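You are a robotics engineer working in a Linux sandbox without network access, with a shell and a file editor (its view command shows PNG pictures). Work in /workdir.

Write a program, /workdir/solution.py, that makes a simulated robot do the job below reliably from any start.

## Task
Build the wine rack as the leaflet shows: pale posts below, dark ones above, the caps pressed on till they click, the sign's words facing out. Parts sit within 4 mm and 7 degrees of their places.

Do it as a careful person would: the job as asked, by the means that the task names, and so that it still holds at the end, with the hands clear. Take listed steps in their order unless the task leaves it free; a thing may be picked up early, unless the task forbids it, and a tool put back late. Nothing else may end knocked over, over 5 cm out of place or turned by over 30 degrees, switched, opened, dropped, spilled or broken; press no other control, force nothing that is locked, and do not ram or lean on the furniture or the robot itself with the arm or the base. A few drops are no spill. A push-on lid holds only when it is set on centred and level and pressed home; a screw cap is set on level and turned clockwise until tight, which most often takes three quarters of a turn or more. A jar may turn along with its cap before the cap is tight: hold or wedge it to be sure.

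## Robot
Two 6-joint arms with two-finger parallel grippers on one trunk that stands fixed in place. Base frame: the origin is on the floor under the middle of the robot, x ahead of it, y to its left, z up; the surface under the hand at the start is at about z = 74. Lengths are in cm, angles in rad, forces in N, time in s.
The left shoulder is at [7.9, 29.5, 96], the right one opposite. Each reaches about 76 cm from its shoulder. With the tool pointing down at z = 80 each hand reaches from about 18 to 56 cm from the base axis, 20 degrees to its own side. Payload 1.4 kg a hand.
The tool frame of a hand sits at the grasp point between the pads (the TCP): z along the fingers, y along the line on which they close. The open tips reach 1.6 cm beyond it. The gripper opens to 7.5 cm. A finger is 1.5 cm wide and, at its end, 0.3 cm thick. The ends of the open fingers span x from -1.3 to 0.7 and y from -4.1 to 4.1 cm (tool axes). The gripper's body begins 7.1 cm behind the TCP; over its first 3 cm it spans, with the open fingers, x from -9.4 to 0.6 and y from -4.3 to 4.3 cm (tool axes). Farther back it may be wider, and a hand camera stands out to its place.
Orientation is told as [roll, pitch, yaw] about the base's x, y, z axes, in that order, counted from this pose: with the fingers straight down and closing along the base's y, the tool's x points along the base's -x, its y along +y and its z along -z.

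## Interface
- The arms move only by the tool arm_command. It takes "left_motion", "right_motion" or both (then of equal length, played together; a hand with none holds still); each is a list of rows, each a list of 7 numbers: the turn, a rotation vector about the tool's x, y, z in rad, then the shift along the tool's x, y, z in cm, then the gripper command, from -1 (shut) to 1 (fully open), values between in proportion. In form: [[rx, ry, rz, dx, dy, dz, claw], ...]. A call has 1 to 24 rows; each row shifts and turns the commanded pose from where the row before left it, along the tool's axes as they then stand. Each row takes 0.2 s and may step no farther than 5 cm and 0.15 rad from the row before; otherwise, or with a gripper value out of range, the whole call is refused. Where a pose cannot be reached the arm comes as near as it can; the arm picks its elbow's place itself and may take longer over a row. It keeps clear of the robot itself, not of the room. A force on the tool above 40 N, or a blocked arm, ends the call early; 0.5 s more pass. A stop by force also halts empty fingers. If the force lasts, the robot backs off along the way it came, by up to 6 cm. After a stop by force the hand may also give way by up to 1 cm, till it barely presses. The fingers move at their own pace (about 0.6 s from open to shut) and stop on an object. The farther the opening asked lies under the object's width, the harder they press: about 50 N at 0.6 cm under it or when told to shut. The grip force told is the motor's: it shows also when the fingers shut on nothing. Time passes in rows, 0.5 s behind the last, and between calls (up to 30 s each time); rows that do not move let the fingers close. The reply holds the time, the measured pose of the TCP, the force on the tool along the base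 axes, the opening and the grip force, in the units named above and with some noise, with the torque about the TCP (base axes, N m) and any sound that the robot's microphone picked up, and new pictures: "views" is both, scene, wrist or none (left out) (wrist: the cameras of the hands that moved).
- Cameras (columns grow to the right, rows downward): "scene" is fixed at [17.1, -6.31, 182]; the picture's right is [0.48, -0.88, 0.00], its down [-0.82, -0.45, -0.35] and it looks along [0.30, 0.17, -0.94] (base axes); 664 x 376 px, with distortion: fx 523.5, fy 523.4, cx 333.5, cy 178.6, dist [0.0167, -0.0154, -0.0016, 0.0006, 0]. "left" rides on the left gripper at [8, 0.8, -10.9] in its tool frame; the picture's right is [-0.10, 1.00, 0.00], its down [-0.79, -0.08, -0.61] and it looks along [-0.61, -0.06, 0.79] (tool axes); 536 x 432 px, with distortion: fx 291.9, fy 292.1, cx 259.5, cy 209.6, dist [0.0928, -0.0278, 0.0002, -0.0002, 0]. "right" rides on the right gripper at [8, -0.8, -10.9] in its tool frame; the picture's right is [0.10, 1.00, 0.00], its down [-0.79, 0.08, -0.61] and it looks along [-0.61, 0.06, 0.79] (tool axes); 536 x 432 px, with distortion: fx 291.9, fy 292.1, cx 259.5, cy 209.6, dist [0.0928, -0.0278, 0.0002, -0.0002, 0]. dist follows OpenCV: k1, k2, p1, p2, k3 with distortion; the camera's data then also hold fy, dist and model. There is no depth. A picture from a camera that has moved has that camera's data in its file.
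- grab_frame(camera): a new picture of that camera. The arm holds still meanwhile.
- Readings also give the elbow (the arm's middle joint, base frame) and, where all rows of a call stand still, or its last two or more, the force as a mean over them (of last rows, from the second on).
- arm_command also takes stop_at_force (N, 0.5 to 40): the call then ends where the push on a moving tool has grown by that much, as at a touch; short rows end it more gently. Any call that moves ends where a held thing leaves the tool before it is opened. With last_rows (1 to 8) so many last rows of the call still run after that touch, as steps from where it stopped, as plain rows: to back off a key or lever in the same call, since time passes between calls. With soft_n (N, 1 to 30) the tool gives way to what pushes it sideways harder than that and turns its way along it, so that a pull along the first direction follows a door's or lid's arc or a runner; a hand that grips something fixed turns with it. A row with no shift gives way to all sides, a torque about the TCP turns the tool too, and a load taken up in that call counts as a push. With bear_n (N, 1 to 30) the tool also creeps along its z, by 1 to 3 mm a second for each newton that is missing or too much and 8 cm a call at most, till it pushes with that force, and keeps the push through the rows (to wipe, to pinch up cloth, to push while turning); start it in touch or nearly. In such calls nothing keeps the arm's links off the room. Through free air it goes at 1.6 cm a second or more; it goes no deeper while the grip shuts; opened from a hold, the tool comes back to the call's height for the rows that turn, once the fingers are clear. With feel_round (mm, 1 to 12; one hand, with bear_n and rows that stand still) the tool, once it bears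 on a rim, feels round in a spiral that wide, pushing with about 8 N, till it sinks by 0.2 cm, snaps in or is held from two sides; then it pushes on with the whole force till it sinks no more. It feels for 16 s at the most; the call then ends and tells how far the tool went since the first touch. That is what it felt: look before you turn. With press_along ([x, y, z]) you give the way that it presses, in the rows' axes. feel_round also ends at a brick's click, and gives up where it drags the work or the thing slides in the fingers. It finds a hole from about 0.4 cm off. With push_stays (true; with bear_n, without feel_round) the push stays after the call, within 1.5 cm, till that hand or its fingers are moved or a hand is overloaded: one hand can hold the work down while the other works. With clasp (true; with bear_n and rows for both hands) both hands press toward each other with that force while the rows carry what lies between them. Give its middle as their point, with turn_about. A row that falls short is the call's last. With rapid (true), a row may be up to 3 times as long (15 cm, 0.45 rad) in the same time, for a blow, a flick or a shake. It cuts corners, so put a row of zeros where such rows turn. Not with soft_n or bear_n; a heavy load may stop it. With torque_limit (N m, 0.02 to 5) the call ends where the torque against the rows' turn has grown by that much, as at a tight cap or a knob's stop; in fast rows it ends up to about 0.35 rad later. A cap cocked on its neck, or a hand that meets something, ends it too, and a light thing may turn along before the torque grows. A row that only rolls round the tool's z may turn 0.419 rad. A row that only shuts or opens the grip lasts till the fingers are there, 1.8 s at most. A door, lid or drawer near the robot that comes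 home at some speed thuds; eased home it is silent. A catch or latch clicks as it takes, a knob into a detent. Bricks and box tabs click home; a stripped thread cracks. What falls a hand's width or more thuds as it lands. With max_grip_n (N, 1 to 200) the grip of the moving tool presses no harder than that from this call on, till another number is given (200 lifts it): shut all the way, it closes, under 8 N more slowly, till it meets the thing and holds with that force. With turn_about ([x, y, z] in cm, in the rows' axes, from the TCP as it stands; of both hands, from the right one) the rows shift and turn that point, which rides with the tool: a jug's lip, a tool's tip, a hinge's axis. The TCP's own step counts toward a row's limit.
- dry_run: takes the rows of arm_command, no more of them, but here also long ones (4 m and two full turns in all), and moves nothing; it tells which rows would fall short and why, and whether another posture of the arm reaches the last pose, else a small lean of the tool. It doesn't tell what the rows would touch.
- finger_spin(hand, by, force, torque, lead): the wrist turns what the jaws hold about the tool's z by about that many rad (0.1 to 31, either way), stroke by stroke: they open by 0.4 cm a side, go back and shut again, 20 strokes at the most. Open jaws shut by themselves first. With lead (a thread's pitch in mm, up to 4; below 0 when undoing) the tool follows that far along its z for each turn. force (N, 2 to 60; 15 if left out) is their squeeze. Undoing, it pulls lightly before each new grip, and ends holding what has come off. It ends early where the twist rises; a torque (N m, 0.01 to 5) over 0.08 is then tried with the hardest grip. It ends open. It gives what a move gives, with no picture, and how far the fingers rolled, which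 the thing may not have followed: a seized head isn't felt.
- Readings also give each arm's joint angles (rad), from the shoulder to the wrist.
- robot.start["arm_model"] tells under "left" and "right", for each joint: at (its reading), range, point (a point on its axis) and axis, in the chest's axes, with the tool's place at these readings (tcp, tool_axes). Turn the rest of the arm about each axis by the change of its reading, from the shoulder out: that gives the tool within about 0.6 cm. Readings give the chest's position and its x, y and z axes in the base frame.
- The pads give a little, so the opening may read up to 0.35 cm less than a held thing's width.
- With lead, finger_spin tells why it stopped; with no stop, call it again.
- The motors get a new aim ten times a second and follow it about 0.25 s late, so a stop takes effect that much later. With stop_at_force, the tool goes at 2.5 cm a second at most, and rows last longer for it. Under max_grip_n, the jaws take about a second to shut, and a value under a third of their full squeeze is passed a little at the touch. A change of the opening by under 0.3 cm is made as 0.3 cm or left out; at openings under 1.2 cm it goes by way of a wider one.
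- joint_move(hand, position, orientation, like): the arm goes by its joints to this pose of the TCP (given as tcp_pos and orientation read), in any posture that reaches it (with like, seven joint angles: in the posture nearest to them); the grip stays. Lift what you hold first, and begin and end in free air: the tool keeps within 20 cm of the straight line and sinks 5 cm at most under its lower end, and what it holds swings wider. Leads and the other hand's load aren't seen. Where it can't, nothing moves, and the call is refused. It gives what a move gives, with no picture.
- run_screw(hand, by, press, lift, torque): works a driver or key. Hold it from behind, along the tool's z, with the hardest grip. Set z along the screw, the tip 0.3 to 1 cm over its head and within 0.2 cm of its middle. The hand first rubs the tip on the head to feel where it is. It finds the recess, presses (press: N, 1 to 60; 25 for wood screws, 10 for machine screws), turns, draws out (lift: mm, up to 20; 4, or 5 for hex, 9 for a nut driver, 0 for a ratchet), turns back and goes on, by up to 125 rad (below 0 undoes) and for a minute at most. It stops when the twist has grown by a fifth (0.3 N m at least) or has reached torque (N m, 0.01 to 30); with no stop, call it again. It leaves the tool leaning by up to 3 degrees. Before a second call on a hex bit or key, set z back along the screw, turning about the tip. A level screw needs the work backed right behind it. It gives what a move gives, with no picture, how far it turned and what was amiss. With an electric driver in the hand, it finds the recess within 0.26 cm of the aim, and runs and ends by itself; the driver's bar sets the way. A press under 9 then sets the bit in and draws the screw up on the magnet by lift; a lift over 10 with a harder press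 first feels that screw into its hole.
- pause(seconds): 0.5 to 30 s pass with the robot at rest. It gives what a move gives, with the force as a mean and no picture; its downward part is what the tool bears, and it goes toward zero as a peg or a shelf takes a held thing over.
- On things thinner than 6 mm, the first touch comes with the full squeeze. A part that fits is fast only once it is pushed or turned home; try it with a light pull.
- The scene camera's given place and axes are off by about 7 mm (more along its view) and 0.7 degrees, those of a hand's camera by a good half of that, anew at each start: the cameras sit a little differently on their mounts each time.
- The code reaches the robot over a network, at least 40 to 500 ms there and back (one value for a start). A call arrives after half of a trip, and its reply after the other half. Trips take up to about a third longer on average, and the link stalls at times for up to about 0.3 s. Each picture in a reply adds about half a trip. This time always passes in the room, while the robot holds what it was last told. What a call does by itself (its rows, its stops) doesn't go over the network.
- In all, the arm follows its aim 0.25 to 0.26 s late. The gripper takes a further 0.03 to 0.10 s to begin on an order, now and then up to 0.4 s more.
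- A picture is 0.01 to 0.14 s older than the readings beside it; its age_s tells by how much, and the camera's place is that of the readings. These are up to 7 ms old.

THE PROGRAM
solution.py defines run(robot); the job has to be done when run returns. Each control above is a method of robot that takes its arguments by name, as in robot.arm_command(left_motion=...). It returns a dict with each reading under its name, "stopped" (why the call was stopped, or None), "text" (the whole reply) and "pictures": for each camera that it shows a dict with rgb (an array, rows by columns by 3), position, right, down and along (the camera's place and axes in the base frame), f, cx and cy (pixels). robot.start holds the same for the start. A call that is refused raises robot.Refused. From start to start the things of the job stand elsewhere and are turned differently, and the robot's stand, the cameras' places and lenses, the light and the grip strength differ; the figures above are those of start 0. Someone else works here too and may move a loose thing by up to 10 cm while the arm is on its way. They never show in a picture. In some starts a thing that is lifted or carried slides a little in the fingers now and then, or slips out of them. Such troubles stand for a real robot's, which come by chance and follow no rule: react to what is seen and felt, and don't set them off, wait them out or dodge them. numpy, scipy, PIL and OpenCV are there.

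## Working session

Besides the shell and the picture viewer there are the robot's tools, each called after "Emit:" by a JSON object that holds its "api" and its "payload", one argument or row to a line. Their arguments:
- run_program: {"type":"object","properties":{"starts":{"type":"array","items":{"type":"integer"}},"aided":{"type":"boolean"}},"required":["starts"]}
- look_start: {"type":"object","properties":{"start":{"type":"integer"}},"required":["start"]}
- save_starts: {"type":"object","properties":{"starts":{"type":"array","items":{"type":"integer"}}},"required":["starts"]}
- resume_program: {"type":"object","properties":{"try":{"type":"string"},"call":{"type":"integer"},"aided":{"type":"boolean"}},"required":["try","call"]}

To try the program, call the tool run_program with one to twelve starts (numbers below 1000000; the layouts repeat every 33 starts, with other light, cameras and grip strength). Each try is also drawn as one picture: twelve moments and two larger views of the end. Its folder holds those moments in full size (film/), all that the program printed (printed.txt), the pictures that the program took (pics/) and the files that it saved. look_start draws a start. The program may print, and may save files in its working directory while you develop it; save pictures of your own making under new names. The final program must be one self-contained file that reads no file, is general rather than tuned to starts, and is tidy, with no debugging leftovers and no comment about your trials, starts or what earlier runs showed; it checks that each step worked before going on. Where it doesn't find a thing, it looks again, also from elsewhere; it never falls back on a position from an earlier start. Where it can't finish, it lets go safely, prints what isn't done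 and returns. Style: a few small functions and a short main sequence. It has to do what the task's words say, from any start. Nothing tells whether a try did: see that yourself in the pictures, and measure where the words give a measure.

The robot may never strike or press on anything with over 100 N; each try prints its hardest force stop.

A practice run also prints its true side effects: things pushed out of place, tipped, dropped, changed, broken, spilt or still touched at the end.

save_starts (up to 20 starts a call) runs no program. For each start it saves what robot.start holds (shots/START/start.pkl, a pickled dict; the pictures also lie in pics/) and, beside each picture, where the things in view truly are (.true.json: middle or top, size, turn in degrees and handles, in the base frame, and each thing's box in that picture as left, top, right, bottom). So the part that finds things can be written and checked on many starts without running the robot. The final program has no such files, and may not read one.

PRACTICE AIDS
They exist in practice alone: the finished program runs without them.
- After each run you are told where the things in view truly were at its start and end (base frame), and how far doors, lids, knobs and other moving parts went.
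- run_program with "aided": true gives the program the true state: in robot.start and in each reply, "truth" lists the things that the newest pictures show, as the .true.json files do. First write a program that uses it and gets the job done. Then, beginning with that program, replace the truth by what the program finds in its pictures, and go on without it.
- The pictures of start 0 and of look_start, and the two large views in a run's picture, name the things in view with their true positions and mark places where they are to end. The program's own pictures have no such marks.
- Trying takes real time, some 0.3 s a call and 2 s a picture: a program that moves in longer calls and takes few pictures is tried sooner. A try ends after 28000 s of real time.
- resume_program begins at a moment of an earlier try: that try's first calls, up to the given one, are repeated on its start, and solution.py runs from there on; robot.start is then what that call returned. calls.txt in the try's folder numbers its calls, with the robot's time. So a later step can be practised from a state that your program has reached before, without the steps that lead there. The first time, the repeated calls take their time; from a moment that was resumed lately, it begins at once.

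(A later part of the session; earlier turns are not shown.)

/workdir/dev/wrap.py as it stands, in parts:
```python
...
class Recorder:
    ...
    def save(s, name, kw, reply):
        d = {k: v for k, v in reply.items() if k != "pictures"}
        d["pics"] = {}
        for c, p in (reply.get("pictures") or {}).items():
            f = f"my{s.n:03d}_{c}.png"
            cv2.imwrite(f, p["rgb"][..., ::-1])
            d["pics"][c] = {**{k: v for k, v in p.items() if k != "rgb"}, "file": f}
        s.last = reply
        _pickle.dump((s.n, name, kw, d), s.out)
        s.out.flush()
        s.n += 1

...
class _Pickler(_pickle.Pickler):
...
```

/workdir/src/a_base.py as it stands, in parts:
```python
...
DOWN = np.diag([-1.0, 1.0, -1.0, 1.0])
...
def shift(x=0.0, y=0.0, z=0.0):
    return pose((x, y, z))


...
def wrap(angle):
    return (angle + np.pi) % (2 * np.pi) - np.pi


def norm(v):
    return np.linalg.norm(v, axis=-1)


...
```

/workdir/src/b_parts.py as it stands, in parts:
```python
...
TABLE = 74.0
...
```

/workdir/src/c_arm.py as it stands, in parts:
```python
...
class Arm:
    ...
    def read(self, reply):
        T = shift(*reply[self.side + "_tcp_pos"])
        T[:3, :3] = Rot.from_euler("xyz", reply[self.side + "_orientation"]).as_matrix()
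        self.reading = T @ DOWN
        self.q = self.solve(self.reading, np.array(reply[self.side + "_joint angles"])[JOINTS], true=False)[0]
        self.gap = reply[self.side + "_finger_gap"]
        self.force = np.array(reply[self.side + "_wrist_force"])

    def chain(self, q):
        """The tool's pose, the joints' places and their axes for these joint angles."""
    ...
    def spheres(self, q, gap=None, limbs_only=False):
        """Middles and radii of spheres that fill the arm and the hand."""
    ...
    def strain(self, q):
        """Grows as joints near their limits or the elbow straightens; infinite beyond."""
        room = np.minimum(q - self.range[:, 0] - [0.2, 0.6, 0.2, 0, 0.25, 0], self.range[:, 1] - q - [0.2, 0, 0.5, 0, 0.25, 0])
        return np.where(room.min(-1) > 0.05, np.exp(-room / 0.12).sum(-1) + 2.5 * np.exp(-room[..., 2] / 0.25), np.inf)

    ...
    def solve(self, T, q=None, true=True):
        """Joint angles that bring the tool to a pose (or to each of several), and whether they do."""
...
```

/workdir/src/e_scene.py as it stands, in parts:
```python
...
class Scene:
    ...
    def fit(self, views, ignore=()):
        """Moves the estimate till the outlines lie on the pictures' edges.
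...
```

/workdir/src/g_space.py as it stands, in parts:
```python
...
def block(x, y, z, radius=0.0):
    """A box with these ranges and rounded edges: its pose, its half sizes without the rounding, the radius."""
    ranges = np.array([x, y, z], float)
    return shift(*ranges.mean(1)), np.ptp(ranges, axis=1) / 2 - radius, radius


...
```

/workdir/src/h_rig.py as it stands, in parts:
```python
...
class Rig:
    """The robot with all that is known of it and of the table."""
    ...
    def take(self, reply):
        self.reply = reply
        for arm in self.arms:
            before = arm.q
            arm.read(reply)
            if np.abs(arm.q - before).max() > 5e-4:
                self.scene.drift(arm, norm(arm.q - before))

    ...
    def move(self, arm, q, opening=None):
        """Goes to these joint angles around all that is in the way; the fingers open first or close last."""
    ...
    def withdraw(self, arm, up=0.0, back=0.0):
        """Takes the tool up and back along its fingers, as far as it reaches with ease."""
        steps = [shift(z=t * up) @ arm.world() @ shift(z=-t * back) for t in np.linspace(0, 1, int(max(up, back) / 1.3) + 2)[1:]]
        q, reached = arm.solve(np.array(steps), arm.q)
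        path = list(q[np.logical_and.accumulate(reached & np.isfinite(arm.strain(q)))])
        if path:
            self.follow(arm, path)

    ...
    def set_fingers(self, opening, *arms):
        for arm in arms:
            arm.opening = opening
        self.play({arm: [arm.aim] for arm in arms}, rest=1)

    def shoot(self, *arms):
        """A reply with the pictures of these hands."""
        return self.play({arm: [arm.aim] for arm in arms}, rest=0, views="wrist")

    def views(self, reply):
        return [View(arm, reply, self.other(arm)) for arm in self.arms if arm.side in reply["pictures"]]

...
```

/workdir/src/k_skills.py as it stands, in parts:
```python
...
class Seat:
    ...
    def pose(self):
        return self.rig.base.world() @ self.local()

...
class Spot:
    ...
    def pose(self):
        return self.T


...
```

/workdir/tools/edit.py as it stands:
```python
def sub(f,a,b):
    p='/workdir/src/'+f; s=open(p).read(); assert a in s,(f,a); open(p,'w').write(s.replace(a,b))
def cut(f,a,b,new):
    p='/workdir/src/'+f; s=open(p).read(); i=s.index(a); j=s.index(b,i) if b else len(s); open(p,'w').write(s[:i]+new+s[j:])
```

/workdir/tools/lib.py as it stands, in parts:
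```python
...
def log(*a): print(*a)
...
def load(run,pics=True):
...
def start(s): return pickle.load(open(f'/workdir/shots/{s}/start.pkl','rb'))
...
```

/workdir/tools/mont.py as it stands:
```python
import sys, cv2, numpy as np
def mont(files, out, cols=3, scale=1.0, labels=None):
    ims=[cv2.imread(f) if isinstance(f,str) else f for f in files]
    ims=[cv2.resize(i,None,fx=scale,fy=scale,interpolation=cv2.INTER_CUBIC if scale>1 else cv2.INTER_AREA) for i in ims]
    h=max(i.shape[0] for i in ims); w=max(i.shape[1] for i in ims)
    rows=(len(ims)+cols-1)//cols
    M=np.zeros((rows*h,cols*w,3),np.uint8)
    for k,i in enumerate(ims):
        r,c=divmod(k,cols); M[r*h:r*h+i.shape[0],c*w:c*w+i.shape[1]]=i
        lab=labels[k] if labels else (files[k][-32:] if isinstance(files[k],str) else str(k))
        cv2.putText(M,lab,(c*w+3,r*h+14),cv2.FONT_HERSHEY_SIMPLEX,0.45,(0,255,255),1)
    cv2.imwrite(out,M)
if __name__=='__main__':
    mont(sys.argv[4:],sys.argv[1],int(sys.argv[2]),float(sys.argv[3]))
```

```bash
cd /workdir && cat tools/build.py tools/lib.py tools/fake.py tools/t10.py tools/zoom.py tools/truth.py dev/only_survey.py; ls runs | tail -20; grep -h "out of reach" runs/020*/calls.txt | head -5; python3 - <<'E'
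import pickle,numpy as np
s=pickle.load(open('shots/0/start.pkl','rb'))
for k in ('left',):
    m=s['arm_model'][k]
    print(m['range'],m['axis'],m['point'],m['at'])
E
```

```text
import sys,glob
# build.py            -> final solution.py from src/ (lines ending in "# dev" dropped)
# build.py dev [x.py] -> src/ + dev/wrap.py (+ x.py)
dev=len(sys.argv)>1
parts=[open(f).read().rstrip('\n')+'\n' for f in sorted(glob.glob('/workdir/src/*.py'))]
if dev: parts+=[open('/workdir/dev/wrap.py').read()]+[open('/workdir/'+f).read() for f in sys.argv[1:] if f.endswith('.py')]
if dev: parts.append('run = guarded(run)\nRESUME = %r\n'%next(('/workdir/'+f for f in sys.argv[1:] if f.endswith('.pkl')),None))
else: parts=[''.join(l for l in p.splitlines(True) if not l.rstrip().endswith('# dev')) for p in parts]
out='/workdir/solution.py'
open(out,'w').write('\n\n'.join(parts))
compile(open(out).read(),out,'exec'); print('built',sum(p.count('\n') for p in parts),'lines')
import glob,pickle,sys,os,time,json
for _f in sorted(glob.glob('/workdir/src/*.py')): exec(compile(open(_f).read(),_f,'exec'))
def log(*a): print(*a)
sys.path.insert(0,'/workdir/tools')
from mont import mont
np.set_printoptions(precision=2,suppress=True,linewidth=170)
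def load(run,pics=True):
    d=f'/workdir/runs/{run}'; L=[]
    with open(d+'/log.pkl','rb') as f:
        while True:
            try: n,name,kw,r=pickle.load(f)
            except EOFError: break
            r['pictures']={c:{**p,'rgb':cv2.imread(d+'/'+p['file'])[...,::-1].copy()} for c,p in r['pics'].items()} if pics else {}
            r.update(n=n,call=name,kw=kw); L.append(r)
    return L
def start(s): return pickle.load(open(f'/workdir/shots/{s}/start.pkl','rb'))
def draw(v,z=1,gain=1.3):
    im=cv2.resize(np.clip(v.rgb[...,::-1]*gain,0,255).astype(np.uint8),None,fx=z,fy=z,interpolation=cv2.INTER_CUBIC)
    e=getattr(v,'edges',None)
    if e is not None:
        px=e.place()[0]; m=e.misses()[0]
        for q,d,g in zip(px,m,e.good): cv2.circle(im,tuple(np.round((q+.5)*z-.5).astype(int).tolist()),1,(255,0,0) if not g else (0,255,0) if abs(d)<1 else (0,0,255),-1)
    return im
KIND={'rack base':'base','scalloped rail':'rail','pale post':'pale post','dark post':'dark post','slate sign':'sign','brass cap':'cap'}
def truths(L):
    T={}
    for d in L:
        for t in d.get('truth') or []:
            if t['name'] in KIND: T[(t['name'],tuple(np.round(t['centre'][:2])))]=(KIND[t['name']],flat(*t['centre'][:2],t['foot_top_z'][0],np.radians(t['yaw'])))
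    return list(T.values())
# planning test with a perfect robot and perfect perception
import sys; sys.path.insert(0,'/workdir/tools')
from lib import *
import lib,types
class Fake(Rig):
    def play(self,paths,rest=1,**o):
        for arm,path in paths.items():
            self.rows=getattr(self,'rows',0)+len(arm.rows(path)[0])+rest+3
            arm.aim=arm.q=path[-1]
            arm.gap=arm.opening if arm.opening>0 else self.width or .8
        self.sounds='click' if any(a.load and a.load.kind=='cap' for a in self.arms) else ''
    def look(self,*a,**k): return {p:np.array([100,90]) for p in self.scene.parts}
def make(s):
    D=pickle.load(open(f'/workdir/view/layout{s}.pkl','rb')); rig=Fake(types.SimpleNamespace(start=start(s))); rig.width=0
    for k,T in D['parts']: set_down(rig,rig.base if k=='base' else Part(k,T),flat(*T[:2,3],74 if k=='base' else T[2,3],heading(T)),.1)
    rig.edges=D['edges']; rig.fixed=room(rig.edges)
    for arm,(x,y,z,yaw,lean) in zip(rig.arms,TOUR[-1]): arm.aim=arm.q=arm.solve(pointing((x,y,z),*np.radians([yaw,lean])))[0]; arm.opening=arm.gap=0
    return rig
if __name__=='__main__':
    verbose='-v' in sys.argv
    def lg(*a):
        if verbose and a[0] in('CARRY','viewpoint','move','BASE','vp') or a[0]=='BASE' or a[0]=='TROUBLE' and str(a[1]) not in seen and not seen.add(str(a[1])): print(*[f'{x:.1f}' if isinstance(x,float) else x for x in a])
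        if a[0]=='CARRY': rig.width=HANDLING[a[1]].width; carries.append(a[1][0]+a[5][0].upper()+'%.0f'%(a[-1]+a[-2]))
    lib.log=lg; lib.FRICTION*=0; lib.STIFFNESS*=1e6; lib.checkpoint=lambda r:None; lib.take_stock=lambda *a:None; lib.tour=lambda r:None
    for s in [int(a) for a in sys.argv[1:] if a[0]!='-']:
        rig=make(s); t=time.time(); carries=[]; seen=set()
        try: build(rig); r='ok'
        except Trouble as e:
            r=str(e); pickle.dump([(p.kind,p.world(),p.parent is None) for p in rig.scene.parts],open(f'/workdir/view/fail{s}.pkl','wb'))
            seat=next((x for st in rig.steps for x in st if x.part is None),None)
            for seat in [x for st in rig.steps for x in st if x.part is None and x.kind==seat.kind and x.level==seat.level] if loose(rig,seat.kind) else []:
                print('  seat',seat.pose()[:3,3],Grips(rig,loose(rig,seat.kind)[0],seat.pose(),False).cost.min(1))
            for p in loose(rig,seat.kind): print('  part',p.T[:3,3],'%.0f'%np.degrees(heading(p.T)),Grips(rig,p,p.T,True).cost.min(1),len(free_spots(rig,p)),rig.edges[0].round())
        print(s,r,len(carries),' '.join(carries),'%.0fs'%(time.time()-t),'sim %.0fs'%(rig.rows*.2 if hasattr(rig,'rows') else 0),flush=True)
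# survey over all logged tours
import sys; sys.path.insert(0,'/workdir/tools')
from lib import *
import lib,types
def quiet(*a):
    if a[0]=='found':
        low=[f'{k[:2]}{p[0]:.0f},{p[1]:.0f}:{s:.2f}' for k,p,s in a[1] if s<.62]
        if low: print(' |',*low,end='')
    else: print(' base %.2f %.2f'%tuple(a[1]),end='')
lib.log=quiet
runs=sys.argv[1:] or sorted(os.path.basename(d) for p in('018_*','019_*','017_*','016_start4','016_start32','008_start12','008_start13','008_start15','008_start2','008_start23','008_start29','008_start30','008_start7') for d in glob.glob('/workdir/runs/'+p))
for run in runs:
    L=[];d=f'/workdir/runs/{run}'
    with open(d+'/log.pkl','rb') as f:
        while len(L)<7:
            n,name,kw,r=pickle.load(f)
            if n==0 or r['pics']: r['pictures']={c:{**p,'rgb':cv2.imread(d+'/'+p['file'])[...,::-1].copy()} for c,p in r['pics'].items()}; L.append(r)
    rig=Rig(types.SimpleNamespace(start=L[0])); t=time.time(); s=int(run.split('start')[1])%33; print(s,end='')
    take_stock(rig,L[1:7]); print('  MISSING %s'%[p.kind for p in rig.missing] if rig.missing else '','%.0fs'%(time.time()-t),flush=True)
    if not rig.missing: pickle.dump(dict(parts=[(p.kind,p.T) for p in rig.scene.parts],edges=rig.edges),open(f'/workdir/view/layout{s}.pkl','wb'))
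# zoom.py run n:side:x:y[:r] ...  -> crops of raw picture and overlay
import sys,cv2,numpy as np,glob
sys.path.insert(0,'/workdir/tools')
from mont import mont
run=sys.argv[1]; ims=[]; labs=[]
for a in sys.argv[2:]:
    f=a.split(':'); n=int(f[0]); side={'l':'left','r':'right'}[f[1][0]]
    name=f'/workdir/runs/{run}/my{n:03d}_{side}.png' if f[1].endswith('w') else f'/workdir/runs/{run}/fit{n:03d}_{side}.jpg'
    im=cv2.imread(name)
    if f[1].endswith('w'): im=np.clip(im*1.3,0,255).astype(np.uint8)
    if len(f)>2:
        x,y=int(f[2]),int(f[3]); r=int(f[4]) if len(f)>4 else 70
        im=cv2.copyMakeBorder(im,r,r,r,r,0)[y:y+2*r,x:x+2*r]; im=cv2.resize(im,(432,432),interpolation=cv2.INTER_CUBIC)
    ims.append(im); labs.append(a)
mont(ims,'/workdir/view/a.png',min(len(ims),3 if len(ims)!=4 else 2),1,labs)
import sys; sys.path.insert(0,'/workdir/tools')
from lib import *
run,name=sys.argv[1:3]; ns=list(map(int,sys.argv[3:]))
for d in load(run,False):
    if d['n'] in ns:
        for t in d.get('truth') or []:
            if name in t['name']: print(d['n'],t['name'],t['centre'],t['foot_top_z'],t['yaw'],t.get('size'),t.get('tilt',''))
def build(rig):
    take_stock(rig, tour(rig))
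    print("missing", [p.kind for p in rig.missing])
    _pickle.dump(dict(parts=[(p.kind, p.T) for p in rig.scene.parts], edges=rig.edges, errors=[a.errors for a in rig.arms]), open("layout.pkl", "wb"))
018_start6
018_start8
018_start9
019_start19
019_start20
019_start21
019_start22
019_start24
019_start26
019_start27
019_start28
019_start31
020_start0
020_start1
020_start10
020_start19
020_start3
020_start4
020_start6
020_start9
[[-2.58309, 3.01942], [-1.53589, 2.05949], [0.0, 0.0], [0.03491, 3.05433], [-1.53589, 1.53589], [0.03491, 3.10669], [-2.05949, 2.05949]] [[0.0, 0.0, -1.0], [0.2684, 0.9633, 0.0], [0.0, 0.0, 0.0], [0.2684, 0.9633, 0.0], [0.2684, 0.9633, 0.0], [0.9633, -0.2684, -0.0008], [-0.0016, -0.0087, 1.0]] [[6.0, 30.0, -4.09], [7.93, 29.46, 0.0], [7.93, 29.46, 0.0], [13.44, 27.93, 25.77], [37.71, 21.16, 26.95], [41.51, 20.11, 19.55], [37.71, 21.2, 16.02]] [0.27175, 0.21834, 0.0, 1.54584, 1.37811, 1.5797, 0.2707]
```

View /workdir/start0/pics/000_scene.png

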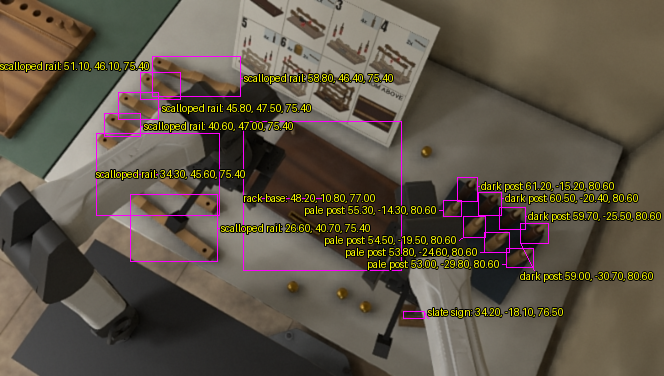

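```bash
cd /workdir && cat > dev/near.py <<'E'
def build(rig):
    L, R = rig.arms
    rig.fixed = [block((15, 200), (-200, 200), (0, TABLE + 13))]
    rig.set_fingers(2.2, L); rig.set_fingers(3.8, R)
    def tool(p, side, roll, spin):
        # fingers pointing toward the middle, rolled from vertical by roll; spin about own z
        return shift(*p) @ pose(turn=(-side * np.radians(roll), 0, 0)) @ DOWN @ pose(turn=(0, 0, np.radians(spin)))
    P = np.array([36, 0, 98.])
    for rl, sl, rr, sr in ((45, 0, 45, 0), (45, 90, 45, -90), (80, 90, 80, -90), (80, 0, 80, -90), (80, 90, 10, 0)):
        TL = tool(P, 1, rl, sl); q, ok = L.solve(TL)
        if not ok: print("L no", rl, sl); continue
        rig.move(R, R.parked); rig.move(L, q)
        for dx in (0, 3, 5, 8):
            TR = tool(P + [dx, 0, 0], -1, rr, sr); T0 = TR @ shift(z=-12); q, ok = R.solve(T0)
            if not ok: print("R no", rr, sr); break
            rig.move(R, q)
            rows = [[0, 0, 0, 0, 0, 0.6, 0.0]] * 24
            r = rig.robot.dry_run(right_motion=rows)
            if dx == 0 and rl == 45 and sl == 0: print({k: v for k, v in r.items() if k != 'pictures'})
            gaps = []
            for i in range(1, 25):
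                qq = R.solve(R.chain(R.aim)[0] @ shift(z=0.6 * i), R.q)[0]
                a, ra = L.spheres(L.q); b, rb = R.spheres(qq)
                gaps.append((norm(a[:, None] - b) - ra[:, None] - rb).min())
            print(rl, sl, rr, sr, dx, r["text"][:260].replace("\n", " "), np.round(gaps[7::2], 1))
    for a in rig.arms: rig.withdraw(a, back=5)
E
python3 tools/build.py dev dev/near.py
```

```text
built 1869 lines
```

Emit:
{"api": "run_program", "payload": {
  "starts": [0],
  "aided": true
}}

```text
start 0: the program crashed; ended at 12 s after 6 calls; force stops 0; side effects: none; picture: runs/021_start0/film.png
truly, at the start (base frame, cm): rack base middle [48.2, 10.8, 77.0], turned -95.0 degrees; scalloped rail middle [26.6, 40.7, 75.4], turned -97.0 degrees; scalloped rail middle [34.3, 45.6, 75.4], turned -93.0 degrees; scalloped rail middle [40.6, 47.0, 75.4], turned -88.0 degrees; scalloped rail middle [45.8, 47.5, 75.4], turned -90.0 degrees; scalloped rail middle [51.1, 46.1, 75.4], turned -95.0 degrees; scalloped rail middle [58.8, 46.4, 75.4], turned -84.0 degrees; dark post middle [61.2, -15.2, 80.6], turned -98.0 degrees; dark post middle [60.5, -20.4, 80.6], turned -98.0 degrees; dark post middle [59.7, -25.5, 80.6], turned -98.0 degrees; dark post middle [59.0, -30.7, 80.6], turned -98.0 degrees; pale post middle [55.3, -14.3, 80.6], turned -98.0 degrees; pale post middle [54.5, -19.5, 80.6], turned -98.0 degrees; pale post middle [53.8, -24.6, 80.6], turned -98.0 degrees; pale post middle [53.0, -29.8, 80.6], turned -98.0 degrees; slate sign middle [34.2, -18.1, 76.5], turned -65.0 degrees
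truly, at the end (base frame, cm): rack base middle [48.2, 10.8, 77.0], turned -95.0 degrees; scalloped rail middle [26.6, 40.7, 75.4], turned -97.0 degrees; scalloped rail middle [34.3, 45.6, 75.4], turned -93.0 degrees; scalloped rail middle [40.6, 47.0, 75.4], turned -88.0 degrees; scalloped rail middle [45.8, 47.5, 75.4], turned -90.0 degrees; scalloped rail middle [51.1, 46.1, 75.4], turned -95.0 degrees; scalloped rail middle [58.8, 46.4, 75.4], turned -84.0 degrees; dark post middle [61.2, -15.2, 80.6], turned -98.0 degrees; dark post middle [60.5, -20.4, 80.6], turned -98.0 degrees; dark post middle [59.7, -25.5, 80.6], turned -98.0 degrees; pale post middle [55.3, -14.3, 80.6], turned -98.0 degrees; pale post middle [54.5, -19.5, 80.6], turned -98.0 degrees; slate sign middle [34.2, -18.1, 76.5], turned -65.0 degrees; brass cap middle [30.4, -7.4, 75.1], turned -3.0 degrees; brass cap middle [27.0, 7.4, 75.1], turned -125.0 degrees; brass cap middle [67.0, -4.0, 75.1], turned 101.0 degrees
foot_top_z': [74.8, 86.4]}, {'name': 'dark post', 'centre': [60.5, -20.4, 80.6], 'size': [2.2, 2.2, 11.6], 'yaw': -98.0, 'tilt': 0, 'foot_top_z': [74.8, 86.4]}, {'name': 'dark post', 'centre': [59.7, -25.5, 80.6], 'size': [2.2, 2.2, 11.6], 'yaw': -98.0, 'tilt': 0, 'foot_top_z': [74.8, 86.4]}, {'name': 'dark post', 'centre': [59.0, -30.7, 80.6], 'size': [2.2, 2.2, 11.6], 'yaw': -98.0, 'tilt': 0, 'foot_top_z': [74.8, 86.4]}, {'name': 'pale post', 'centre': [55.3, -14.3, 80.6], 'size': [2.2, 2.2, 11.6], 'yaw': -98.0, 'tilt': 0, 'foot_top_z': [74.8, 86.4]}, {'name': 'pale post', 'centre': [54.5, -19.5, 80.6], 'size': [2.2, 2.2, 11.6], 'yaw': -98.0, 'tilt': 0, 'foot_top_z': [74.8, 86.4]}, {'name': 'pale post', 'centre': [53.8, -24.6, 80.6], 'size': [2.2, 2.2, 11.6], 'yaw': -98.0,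 'tilt': 0, 'foot_top_z': [74.8, 86.4]}, {'name': 'pale post', 'centre': [53.0, -29.8, 80.6], 'size': [2.2, 2.2, 11.6], 'yaw': -98.0, 'tilt': 0, 'foot_top_z': [74.8, 86.4]}, {'name': 'slate sign', 'centre': [34.2, -18.1, 76.5], 'size': [7.0, 0.6, 4.2], 'yaw': -65.0, 'tilt': 0, 'foot_top_z': [74.4, 78.6]}]}
45 0 45 0 0 every row is in reach [ 2.4  1.3  0.3 -0.8 -0.8 -0.8 -1.1 -1.3 -1.3]
Traceback (most recent call last):
  File "solution.py", line 1865, in run
    f(robot)
    ~^^^^^^^
  File "solution.py", line 1771, in run
    build(rig)
    ~~~~~^^^^^
  File "solution.py", line 1887, in build
    rig.move(R, q)
    ~~~~~~~~^^^^^^
  File "solution.py", line 939, in move
    log("move", arm.side, len(way), arm.true_chain(q)[0][:3, 3])  # dev
    ~~~^^^^^^^^^^^^^^^^^^^^^^^^^^^^^^^^^^^^^^^^^^^^^^^^^^^^^^^^^
  File "solution.py", line 1818, in log
    o.write((f"[{_REC[0].n - 1} {_REC[0].last['time']:.0f}s] " if _REC else "") + " ".join(map(f, a)) + "\n")
                                 ~~~~~~~~~~~~^^^^^^^^
KeyError: 'time'

During handling of the above exception, another exception occurred:

Traceback (most recent call last):
  File "solution.py", line 1867, in run
    log(_tb.format_exc().replace("\n", " | "))
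    ~~~^^^^^^^^^^^^^^^^^^^^^^^^^^^^^^^^^^^^^^^
  File "solution.py", line 1818, in log
    o.write((f"[{_REC[0].n - 1} {_REC[0].last['time']:.0f}s] " if _REC else "") + " ".join(map(f, a)) + "\n")
                                 ~~~~~~~~~~~~^^^^^^^^
KeyError: 'time'
```

```bash
cd /workdir && python3 - <<'E'
import sys; sys.path.insert(0,'tools')
from edit import sub
sub('dev/wrap.py',"        s.last = reply\n","        s.last = reply if 'time' in reply else s.last\n")
sub('dev/near.py',"            if dx == 0 and rl == 45 and sl == 0: print({k: v for k, v in r.items() if k != 'pictures'})\n","")
E
python3 tools/build.py dev dev/near.py
```

```text
built 1869 linesTraceback (most recent call last):
  File "<stdin>", line 3, in <module>
  File "/workdir/tools/edit.py", line 2, in sub
    p='/workdir/src/'+f; s=open(p).read(); assert a in s,(f,a); open(p,'w').write(s.replace(a,b))
                           ~~~~^^^
FileNotFoundError: [Errno 2] No such file or directory: '/workdir/src/dev/wrap.py'
```

Emit:
{"api": "run_program", "payload": {
  "starts": [0]
}}

```text
start 0: the program crashed; ended at 12 s after 6 calls; force stops 0; side effects: none; picture: runs/022_start0/film.png
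truly, at the start (base frame, cm): rack base middle [48.2, 10.8, 77.0], turned -95.0 degrees; scalloped rail middle [26.6, 40.7, 75.4], turned -97.0 degrees; scalloped rail middle [34.3, 45.6, 75.4], turned -93.0 degrees; scalloped rail middle [40.6, 47.0, 75.4], turned -88.0 degrees; scalloped rail middle [45.8, 47.5, 75.4], turned -90.0 degrees; scalloped rail middle [51.1, 46.1, 75.4], turned -95.0 degrees; scalloped rail middle [58.8, 46.4, 75.4], turned -84.0 degrees; dark post middle [61.2, -15.2, 80.6], turned -98.0 degrees; dark post middle [60.5, -20.4, 80.6], turned -98.0 degrees; dark post middle [59.7, -25.5, 80.6], turned -98.0 degrees; dark post middle [59.0, -30.7, 80.6], turned -98.0 degrees; pale post middle [55.3, -14.3, 80.6], turned -98.0 degrees; pale post middle [54.5, -19.5, 80.6], turned -98.0 degrees; pale post middle [53.8, -24.6, 80.6], turned -98.0 degrees; pale post middle [53.0, -29.8, 80.6], turned -98.0 degrees; slate sign middle [34.2, -18.1, 76.5], turned -65.0 degrees
truly, at the end (base frame, cm): rack base middle [48.2, 10.8, 77.0], turned -95.0 degrees; scalloped rail middle [26.6, 40.7, 75.4], turned -97.0 degrees; scalloped rail middle [34.3, 45.6, 75.4], turned -93.0 degrees; scalloped rail middle [40.6, 47.0, 75.4], turned -88.0 degrees; scalloped rail middle [45.8, 47.5, 75.4], turned -90.0 degrees; scalloped rail middle [51.1, 46.1, 75.4], turned -95.0 degrees; scalloped rail middle [58.8, 46.4, 75.4], turned -84.0 degrees; dark post middle [61.2, -15.2, 80.6], turned -98.0 degrees; dark post middle [60.5, -20.4, 80.6], turned -98.0 degrees; dark post middle [59.7, -25.5, 80.6], turned -98.0 degrees; pale post middle [55.3, -14.3, 80.6], turned -98.0 degrees; pale post middle [54.5, -19.5, 80.6], turned -98.0 degrees; slate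 sign middle [34.2, -18.1, 76.5], turned -65.0 degrees; brass cap middle [30.4, -7.4, 75.1], turned -3.0 degrees; brass cap middle [27.0, 7.4, 75.1], turned -125.0 degrees; brass cap middle [67.0, -4.0, 75.1], turned 101.0 degrees
{'stopped': None, 'text': 'every row is in reach', 'every row is in reach': ''}
45 0 45 0 0 every row is in reach [ 2.4  1.3  0.3 -0.8 -0.8 -0.8 -1.2 -1.4 -1.3]
Traceback (most recent call last):
  File "solution.py", line 1865, in run
    f(robot)
    ~^^^^^^^
  File "solution.py", line 1771, in run
    build(rig)
    ~~~~~^^^^^
  File "solution.py", line 1887, in build
    rig.move(R, q)
    ~~~~~~~~^^^^^^
  File "solution.py", line 939, in move
    log("move", arm.side, len(way), arm.true_chain(q)[0][:3, 3])  # dev
    ~~~^^^^^^^^^^^^^^^^^^^^^^^^^^^^^^^^^^^^^^^^^^^^^^^^^^^^^^^^^
  File "solution.py", line 1818, in log
    o.write((f"[{_REC[0].n - 1} {_REC[0].last['time']:.0f}s] " if _REC else "") + " ".join(map(f, a)) + "\n")
                                 ~~~~~~~~~~~~^^^^^^^^
KeyError: 'time'

During handling of the above exception, another exception occurred:

Traceback (most recent call last):
  File "solution.py", line 1867, in run
    log(_tb.format_exc().replace("\n", " | "))
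    ~~~^^^^^^^^^^^^^^^^^^^^^^^^^^^^^^^^^^^^^^^
  File "solution.py", line 1818, in log
    o.write((f"[{_REC[0].n - 1} {_REC[0].last['time']:.0f}s] " if _REC else "") + " ".join(map(f, a)) + "\n")
                                 ~~~~~~~~~~~~^^^^^^^^
KeyError: 'time'
```

```bash
cd /workdir && python3 - <<'E'
import sys; sys.path.insert(0,'tools')
from edit import sub
sub('../dev/wrap.py',"        s.last = reply\n","        s.last = reply if 'time' in reply else s.last\n")
sub('../dev/near.py',"            if dx == 0 and rl == 45 and sl == 0: print({k: v for k, v in r.items() if k != 'pictures'})\n","")
E
python3 tools/build.py dev dev/near.py && grep -c "if 'time' in reply" solution.py
```

```text
built 1868 lines
1
```

Emit:
{"api": "run_program", "payload": {
  "starts": [0],
  "aided": true
}}

```text
start 0: the program ran to its end; ended at 88 s after 46 calls; force stops 0; side effects: none; picture: runs/023_start0/film.png
truly, at the start (base frame, cm): rack base middle [48.2, 10.8, 77.0], turned -95.0 degrees; scalloped rail middle [26.6, 40.7, 75.4], turned -97.0 degrees; scalloped rail middle [34.3, 45.6, 75.4], turned -93.0 degrees; scalloped rail middle [40.6, 47.0, 75.4], turned -88.0 degrees; scalloped rail middle [45.8, 47.5, 75.4], turned -90.0 degrees; scalloped rail middle [51.1, 46.1, 75.4], turned -95.0 degrees; scalloped rail middle [58.8, 46.4, 75.4], turned -84.0 degrees; dark post middle [61.2, -15.2, 80.6], turned -98.0 degrees; dark post middle [60.5, -20.4, 80.6], turned -98.0 degrees; dark post middle [59.7, -25.5, 80.6], turned -98.0 degrees; dark post middle [59.0, -30.7, 80.6], turned -98.0 degrees; pale post middle [55.3, -14.3, 80.6], turned -98.0 degrees; pale post middle [54.5, -19.5, 80.6], turned -98.0 degrees; pale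 post middle [53.8, -24.6, 80.6], turned -98.0 degrees; pale post middle [53.0, -29.8, 80.6], turned -98.0 degrees; slate sign middle [34.2, -18.1, 76.5], turned -65.0 degrees
truly, at the end (base frame, cm): rack base middle [48.2, 10.8, 77.0], turned -95.0 degrees; scalloped rail middle [26.6, 40.7, 75.4], turned -97.0 degrees; scalloped rail middle [34.3, 45.6, 75.4], turned -93.0 degrees; scalloped rail middle [40.6, 47.0, 75.4], turned -88.0 degrees; scalloped rail middle [45.8, 47.5, 75.4], turned -90.0 degrees; scalloped rail middle [51.1, 46.1, 75.4], turned -95.0 degrees; scalloped rail middle [58.8, 46.4, 75.4], turned -84.0 degrees; dark post middle [61.2, -15.2, 80.6], turned -98.0 degrees; dark post middle [60.5, -20.4, 80.6], turned -98.0 degrees; dark post middle [59.7, -25.5, 80.6], turned -98.0 degrees; dark post middle [59.0, -30.7, 80.6], turned -98.0 degrees; pale post middle [55.3, -14.3, 80.6], turned -98.0 degrees; pale post middle [54.5, -19.5, 80.6], turned -98.0 degrees; pale post middle [53.8, -24.6, 80.6], turned -98.0 degrees; pale post middle [53.0, -29.8, 80.6], turned -98.0 degrees; slate sign middle [34.2, -18.1, 76.5], turned -65.0 degrees
45 0 45 0 0 every row is in reach [ 2.4  1.3  0.3 -0.8 -0.8 -0.8 -1.2 -1.4 -1.3]
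45 0 45 0 3 every row is in reach [ 2.8  1.7  0.5 -0.7 -0.9 -1.1 -0.7 -0.9 -1.1]
45 0 45 0 5 every row is in reach [ 2.8  1.7  0.7 -0.2 -0.3 -0.3 -0.7 -1.  -1.2]
45 0 45 0 8 every row is in reach [3.4 2.5 1.8 1.4 1.3 1.2 1.1 0.8 0.6]
45 90 45 -90 0 every row is in reach [ 0.4 -0.6 -1.3 -1.7 -2.2 -2.3 -2.9 -3.6 -2.6]
45 90 45 -90 3 every row is in reach [ 1.2  0.4 -0.2 -0.9 -1.9 -2.1 -2.4 -3.  -2.4]
45 90 45 -90 5 every row is in reach [ 0.8 -0.2 -0.8 -1.8 -1.8 -2.4 -2.5 -3.2 -2.6]
45 90 45 -90 8 every row is in reach [ 2.2  1.6  0.9  0.1 -0.4 -0.5 -0.6 -0.8 -0.6]
80 90 80 -90 0 every row is in reach [ 3.7  2.5  1.3  0.2 -0.3 -0.4 -0.6 -0.8 -0.9]
80 90 80 -90 3 every row is in reach [ 4.1  2.9  1.7  0.5 -0.6 -0.6 -0.6 -0.6 -0.5]
80 90 80 -90 5 every row is in reach [ 4.4  3.3  2.3  1.4  1.   0.7  0.4 -0.  -0.4]
80 90 80 -90 8 every row is in reach [6.1 5.3 4.6 4.2 3.9 3.6 3.1 2.8 2.3]
80 0 80 -90 0 every row is in reach [ 3.5  2.4  1.2  0.3  0.2 -0.8 -0.9 -0.9 -1.1]
80 0 80 -90 3 every row is in reach [ 3.8  2.6  1.4  0.2 -0.7 -0.5 -0.7 -0.7 -1. ]
80 0 80 -90 5 every row is in reach [ 4.3  3.2  2.2  1.4  0.6  0.2 -0.6 -0.7 -0.9]
80 0 80 -90 8 every row is in reach [ 6.   5.1  4.2  3.3  2.6  1.9  1.1  0.5 -0.4]
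R no 10 0
```

```bash
cd /workdir && cat > tools/near.py <<'E'
import sys; sys.path.insert(0,'/workdir/tools')
from lib import *
import types
for run in sys.argv[1:]:
    L=load(run,False); s=load.__globals__
    with open(f'/workdir/runs/{run}/log.pkl','rb') as f:
        n,name,kw,r=pickle.load(f); r['pictures']={c:{**p,'rgb':cv2.imread(f'/workdir/runs/{run}/'+p['file'])[...,::-1].copy()} for c,p in r['pics'].items()}
    rig=Rig(types.SimpleNamespace(start=r))
    for d in L:
        if 'out of reach' in d.get('text',''):
            rig.take(d); A,B=rig.arms
            a,ra=A.spheres(A.q); b,rb=B.spheres(B.q); g=norm(a[:,None]-b)-ra[:,None]-rb; i=np.unravel_index(g.argmin(),g.shape)
            print(run,d['n'],[l[:230] for l in d['text'].splitlines() if 'reach' in l],'gap %.1f'%g.min(),i,len(ra),A.reading[:3,3],B.reading[:3,3])
E
python3 tools/near.py $(cd runs; ls -d 020* 016* 015* 014* 013* 2>/dev/null) | head -20
```

```text
020_start19 206 ["right hand out of reach, approached as far as the arm can: row 4 (row 4: the arm would meet the robot's body; short by 0.5 cm and 0.0 rad)"] gap 19.0 (np.int64(64), np.int64(75)) 77 [ 24.87  33.95 102.06] [20.95 11.11 77.62]
020_start4 343 ['left hand out of reach, approached as far as the arm can: row 7 (row 7: the arm would meet the other arm; short by 2.2 cm and 0.105 rad)'] gap 2.7 (np.int64(45), np.int64(75)) 77 [35.23  9.11 97.3 ] [30.39 -1.2  87.74]
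```

```bash
cd /workdir && cat > dev/near.py <<'E'
def build(rig):
    L, R = rig.arms
    rig.fixed = [block((15, 200), (-200, 200), (0, TABLE + 13))]
    rig.set_fingers(2.2, L); rig.set_fingers(3.8, R)
    def tool(p, side, roll, spin):
        return shift(*p) @ pose(turn=(-side * np.radians(roll), 0, 0)) @ DOWN @ pose(turn=(0, 0, np.radians(spin)))
    P = np.array([36, 0, 98.])
    for rl, sl, rr, sr in ((45, 0, 45, 0), (45, 90, 45, -90), (80, 90, 80, -90), (80, 0, 80, -90), (80, 0, 80, 0), (80, 90, 25, 0)):
        TL = tool(P, 1, rl, sl); q, ok = L.solve(TL)
        if not ok: print("L no", rl, sl); continue
        rig.move(R, R.parked); rig.move(L, q)
        for dx in (0, 4, 8):
            TR = tool(P + [dx, 0, 0], -1, rr, sr); T0 = TR @ shift(z=-12); q, ok = R.solve(T0)
            if not ok: print("R no", rr, sr); break
            rig.move(R, q)
            r = rig.robot.arm_command(right_motion=[[0, 0, 0, 0, 0, 0.5, 0.0]] * 24, stop_at_force=14); rig.take(r); R.aim = R.q
            a, ra = L.spheres(L.q); b, rb = R.spheres(R.q); g = norm(a[:, None] - b) - ra[:, None] - rb
            print(rl, sl, rr, sr, dx, r["stopped"], [l[-90:] for l in r["text"].splitlines() if "reach" in l], "left %.1f gap %.1f" % (norm(R.reading[:3, 3] - TR[:3, 3]), g.min()), list(map(int, np.unravel_index(g.argmin(), g.shape))))
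            rig.withdraw(R, back=8)
E
python3 tools/build.py dev dev/near.py
```

```text
built 1862 lines
```

Emit:
{"api": "run_program", "payload": {
  "starts": [0],
  "aided": true
}}

```text
start 0: the program ran to its end; ended at 88 s after 26 calls; force stops 0; side effects: none; picture: runs/024_start0/film.png
truly, at the start (base frame, cm): rack base middle [48.2, 10.8, 77.0], turned -95.0 degrees; scalloped rail middle [26.6, 40.7, 75.4], turned -97.0 degrees; scalloped rail middle [34.3, 45.6, 75.4], turned -93.0 degrees; scalloped rail middle [40.6, 47.0, 75.4], turned -88.0 degrees; scalloped rail middle [45.8, 47.5, 75.4], turned -90.0 degrees; scalloped rail middle [51.1, 46.1, 75.4], turned -95.0 degrees; scalloped rail middle [58.8, 46.4, 75.4], turned -84.0 degrees; dark post middle [61.2, -15.2, 80.6], turned -98.0 degrees; dark post middle [60.5, -20.4, 80.6], turned -98.0 degrees; dark post middle [59.7, -25.5, 80.6], turned -98.0 degrees; dark post middle [59.0, -30.7, 80.6], turned -98.0 degrees; pale post middle [55.3, -14.3, 80.6], turned -98.0 degrees; pale post middle [54.5, -19.5, 80.6], turned -98.0 degrees; pale post middle [53.8, -24.6, 80.6], turned -98.0 degrees; pale post middle [53.0, -29.8, 80.6], turned -98.0 degrees; slate sign middle [34.2, -18.1, 76.5], turned -65.0 degrees
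truly, at the end (base frame, cm): rack base middle [48.2, 10.8, 77.0], turned -95.0 degrees; scalloped rail middle [26.6, 40.7, 75.4], turned -97.0 degrees; scalloped rail middle [34.3, 45.6, 75.4], turned -93.0 degrees; scalloped rail middle [40.6, 47.0, 75.4], turned -88.0 degrees; scalloped rail middle [45.8, 47.5, 75.4], turned -90.0 degrees; scalloped rail middle [51.1, 46.1, 75.4], turned -95.0 degrees; scalloped rail middle [58.8, 46.4, 75.4], turned -84.0 degrees; dark post middle [61.2, -15.2, 80.6], turned -98.0 degrees; dark post middle [60.5, -20.4, 80.6], turned -98.0 degrees; dark post middle [59.7, -25.5, 80.6], turned -98.0 degrees; dark post middle [59.0, -30.7, 80.6], turned -98.0 degrees; pale post middle [55.3, -14.3, 80.6], turned -98.0 degrees; pale post middle [54.5, -19.5, 80.6], turned -98.0 degrees; pale post middle [53.8, -24.6, 80.6], turned -98.0 degrees; pale post middle [53.0, -29.8, 80.6], turned -98.0 degrees; slate sign middle [34.2, -18.1, 76.5], turned -65.0 degrees
45 0 45 0 0 None [] left 2.1 gap -0.4 [44, 2]
45 0 45 0 4 None [] left 0.7 gap -0.2 [41, 1]
45 0 45 0 8 None [] left 2.0 gap 0.3 [45, 19]
45 90 45 -90 0 stopped in row 23 (right hand): the force on the tool changed by as much as was asked (hand on the other arm); the commanded pose now lies on the row's line, as far along as the tool got [] left 3.1 gap 0.2 [45, 11]
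45 90 45 -90 4 None [] left 1.8 gap -0.2 [20, 11]
45 90 45 -90 8 None [] left 1.2 gap -1.0 [52, 20]
Not done: the left arm did not get where it was sent
```

```bash
cd /workdir && tail -3 runs/024_start0/mylog.txt | cut -c1-200; python3 - <<'E'
import sys; sys.path.insert(0,'/workdir/tools')
from lib import *
import types
L=load('024_start0',False)
for d in L[-3:]: print(d['n'],list(d['kw']),d['left_tcp_pos'],d['left_joint angles'],d['stopped'],[l for l in d['text'].splitlines() if 'reach' in l or 'sec' in l])
rig=Rig(types.SimpleNamespace(start=start(0))); A=rig.arms[0]
def tool(p, side, roll, spin): return shift(*p) @ pose(turn=(-side * np.radians(roll), 0, 0)) @ DOWN @ pose(turn=(0, 0, np.radians(spin)))
q,ok=A.solve(tool((36,0,98),1,80,90)); print(q,ok,A.strain(q))
E
```

```text
[24 81s]     r 7 miss [ 0.    0.13 -0.95] [ 0.36  1.09  0.1  -0.09  0.74  0.84] [-1 -1 -1  1 -1 -1] [-0.1  0.3 -1.2]
[24 81s] move right 1 [ 25. -34. 102.]
[25 85s] move left 1 [36.  0. 98.]
24 ['right_motion'] [35.42, 3.89, 95.46] [0.586, 0.236, 0.0, 1.709, 0.82, 1.051, -0.799] None []
25 ['right_motion'] [35.39, 3.83, 95.48] [0.586, 0.236, 0.0, 1.709, 0.82, 1.051, -0.799] None []
26 ['left_motion'] [35.61, 3.3, 95.61] [0.393, 0.089, 0.0, 2.26, -0.12, 0.52, -0.518] None []
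[ 0.45  0.13  2.27 -0.45  0.48 -0.35] True 1.103322160500029
```

```bash
cd /workdir && cp -r src src_020 && cat tools/brief.sh tools/ctx.sh tools/edit.py && head -20 tools/replay.py && python3 - <<'E'
import sys; sys.path.insert(0,'/workdir/tools')
from lib import *
import collections
S=collections.defaultdict(list)
for d in sorted(glob.glob('runs/020*')):
    with open(d+'/est.pkl','rb') as f:
        while True:
            try: n,parts,_=pickle.load(f)
            except EOFError: break
            tot=np.zeros(2)
            for k,T,st,t in parts:
                if t is not None:
                    tot+=t
                    if t[0]>25: S[k,st].append(t[1]/(t[0]+4))
            S['all','-'].append(tot[1]/(tot[0]+4))
for k in sorted(S): print(k,len(S[k]),np.percentile(S[k],[1,5,10,25,50,90]))
E
```

```text
#!/bin/bash
# brief.sh run [pattern] : key lines of mylog
grep -E "${2:-CARRY|PROBE|SEATED|TROUBLE|CRASH|Traceback|BASE}" /workdir/runs/$1/mylog.txt | sed -E 's/ +/ /g; s/\[ /[/g; s/ \]/]/g; s/ grasp / g/; s/ way / w/; s/ cost.*//; s/ grip \[.*//' | cut -c1-${3:-130}
#!/bin/bash
# ctx.sh run n0 n1 [regex]: log lines between two calls
awk -v a=$2 -v b=$3 '{n=substr($1,2)+0; if(n>=a&&n<=b)print}' /workdir/runs/$1/mylog.txt | grep -v " miss \[" | grep -E "${4:-.}" | sed -E 's/ +/ /g; s/\[ /[/g; s/ \]/]/g; s/\] \[/][/g' | cut -c1-${5:-170}
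def sub(f,a,b):
    p='/workdir/src/'+f; s=open(p).read(); assert a in s,(f,a); open(p,'w').write(s.replace(a,b))
def cut(f,a,b,new):
    p='/workdir/src/'+f; s=open(p).read(); i=s.index(a); j=s.index(b,i) if b else len(s); open(p,'w').write(s[:i]+new+s[j:])
# replay.py run [n0 [n1]] : re-run the estimator over a logged run (survey + carries), compare held part with truth
import sys; sys.path.insert(0,'/workdir/tools')
from lib import *
import lib,types,re
def centre(p):
    lo,hi=p.shape.points.min(0),p.shape.points.max(0); return apply(p.world(),(lo+hi)/2)
def replay(run,n1=10**9,hook=None,verbose=True):
    L=load(run); lib.log=lambda *a:None
    rig=Rig(types.SimpleNamespace(start=L[0])); lines=open(f'/workdir/runs/{run}/mylog.txt').read().splitlines()
    ev={}
    for l in lines: m=re.match(r'\[(\d+) ',l); ev.setdefault(int(m.group(1)),[]).append(l)
    first=min(n for n in ev if any('checkpoint' in l for l in ev[n]))
    take_stock(rig,[d for d in L[1:first+1] if d['pictures']]); rig.take(L[first]); seats=sum(leaflet(rig),[]); out=[]; arm=part=None
    for d in L[first:n1+1]:
        n=d['n']; E=' '.join(ev.get(n,[]))
        if n>first: rig.take(d)
        if arm and arm.load and d['kw'].get(arm.side+'_motion',[[-1]*7])[-1][6]>-.99 or 'left the tool' in E:
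            p=arm.load; arm.load=None
            if np.abs(offsets(p,seat,seat.pose()@turn_of(p,seat))).max()<.7:
                p.parent,p.T,seat.part=rig.base,inv(rig.base.world())@seat.pose()@turn_of(p,seat),p; rig.scene.doubt(p,SEATED)
('all', '-') 812 [0.24 0.52 0.64 0.71 0.79 0.91]
('base', 'loose') 507 [0.15 0.29 0.37 0.56 0.71 0.87]
('cap', 'held') 58 [0.15 0.19 0.24 0.74 0.8  0.89]
('cap', 'loose') 160 [0.22 0.56 0.71 0.8  0.85 0.89]
('cap', 'seated') 26 [0.37 0.4  0.48 0.63 0.8  0.91]
('dark post', 'held') 81 [0.41 0.47 0.5  0.56 0.6  0.74]
('dark post', 'loose') 401 [0.05 0.33 0.64 0.76 0.83 0.91]
('dark post', 'seated') 382 [0.02 0.56 0.63 0.78 0.85 0.9 ]
('mat', 'loose') 402 [0.08 0.23 0.39 0.64 0.84 0.94]
('pale post', 'held') 81 [0.17 0.31 0.38 0.44 0.53 0.71]
('pale post', 'loose') 152 [0.65 0.7  0.76 0.83 0.87 0.92]
('pale post', 'seated') 299 [0.15 0.58 0.65 0.75 0.83 0.9 ]
('rail', 'held') 165 [0.44 0.54 0.6  0.78 0.86 0.94]
('rail', 'loose') 823 [0.25 0.43 0.57 0.69 0.8  0.94]
('rail', 'seated') 1160 [0.06 0.33 0.48 0.7  0.83 0.93]
('sign', 'held') 40 [0.42 0.46 0.49 0.63 0.76 0.87]
('sign', 'loose') 13 [0.55 0.56 0.57 0.62 0.7  0.82]
('sign', 'seated') 195 [0.09 0.16 0.23 0.33 0.49 0.73]
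('stand', 'loose') 190 [0.16 0.26 0.33 0.53 0.6  0.79]
```

```bash
cd /workdir && mkdir -p view/looks && cat > tools/rerun.py <<'E'
# rerun.py srcdir run : replays a logged run through the code that made it; keeps the state before every look
import sys,glob,os,pickle,cv2
src,run=sys.argv[1:3]
code=''.join(open(f).read()+'\n' for f in sorted(glob.glob(f'/workdir/{src}/*.py')))+open('/workdir/dev/wrap.py').read()
d=f'/workdir/runs/{run}'; name=run
exec(compile(code,'x','exec'))
class End(BaseException): pass
class Robot:
    Refused=KeyError
    def __init__(s): s.f=open(d+'/log.pkl','rb'); s.start=s.next()
    def next(s,**kw):
        try: s.n,_,k,r=pickle.load(s.f)
        except EOFError: raise End
        if kw and set(k)!=set(kw): print('diverged at',s.n); raise End
        r['pictures']={c:{**p,'rgb':cv2.imread(d+'/'+p['file'])[...,::-1].copy()} for c,p in r['pics'].items()}; return r
    arm_command=next
Recorder=Robot
def log(*a): pass
def snap(*a): pass
def checkpoint(r): pass
def look(self,*arms,ignore=()):
    reply=self.shoot(*arms); self.seen=[]; keep=self.reply; self.reply=None
    lens=[(a.camera.lens,a.camera.outside) for a in self.arms]
    for a in self.arms: a.camera.lens=a.camera.outside=None
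    with open(f'/workdir/view/looks/{name}_{self.robot.n:04d}_{sys._getframe(1).f_code.co_name}.pkl','wb') as o: _Pickler(o).dump(self)
    for a,l in zip(self.arms,lens): a.camera.lens,a.camera.outside=l
    self.reply=keep; self.seen=self.views(reply)
    return self.scene.fit(self.seen,ignore)
Rig.look=look
rig=Rig(Robot())
try: build(rig)
except (End,Trouble) as e: pass
print(name,'to',rig.robot.n)
E
time (ls runs | grep 020_ | xargs -P2 -n1 env OMP_NUM_THREADS=1 OPENBLAS_NUM_THREADS=1 python3 tools/rerun.py src_020); du -sh view/looks; df -h /workdir | tail -1
```

```text
020_start0 to 617
020_start1 to 642
020_start10 to 559
020_start3 to 618
020_start19 to 682
020_start4 to 682
020_start6 to 154
020_start9 to 515
268M	view/looks
/dev/vda        252G  5.0G   77G   7% /
real	9m35.180s
user	17m48.906s
sys	0m5.228s
```

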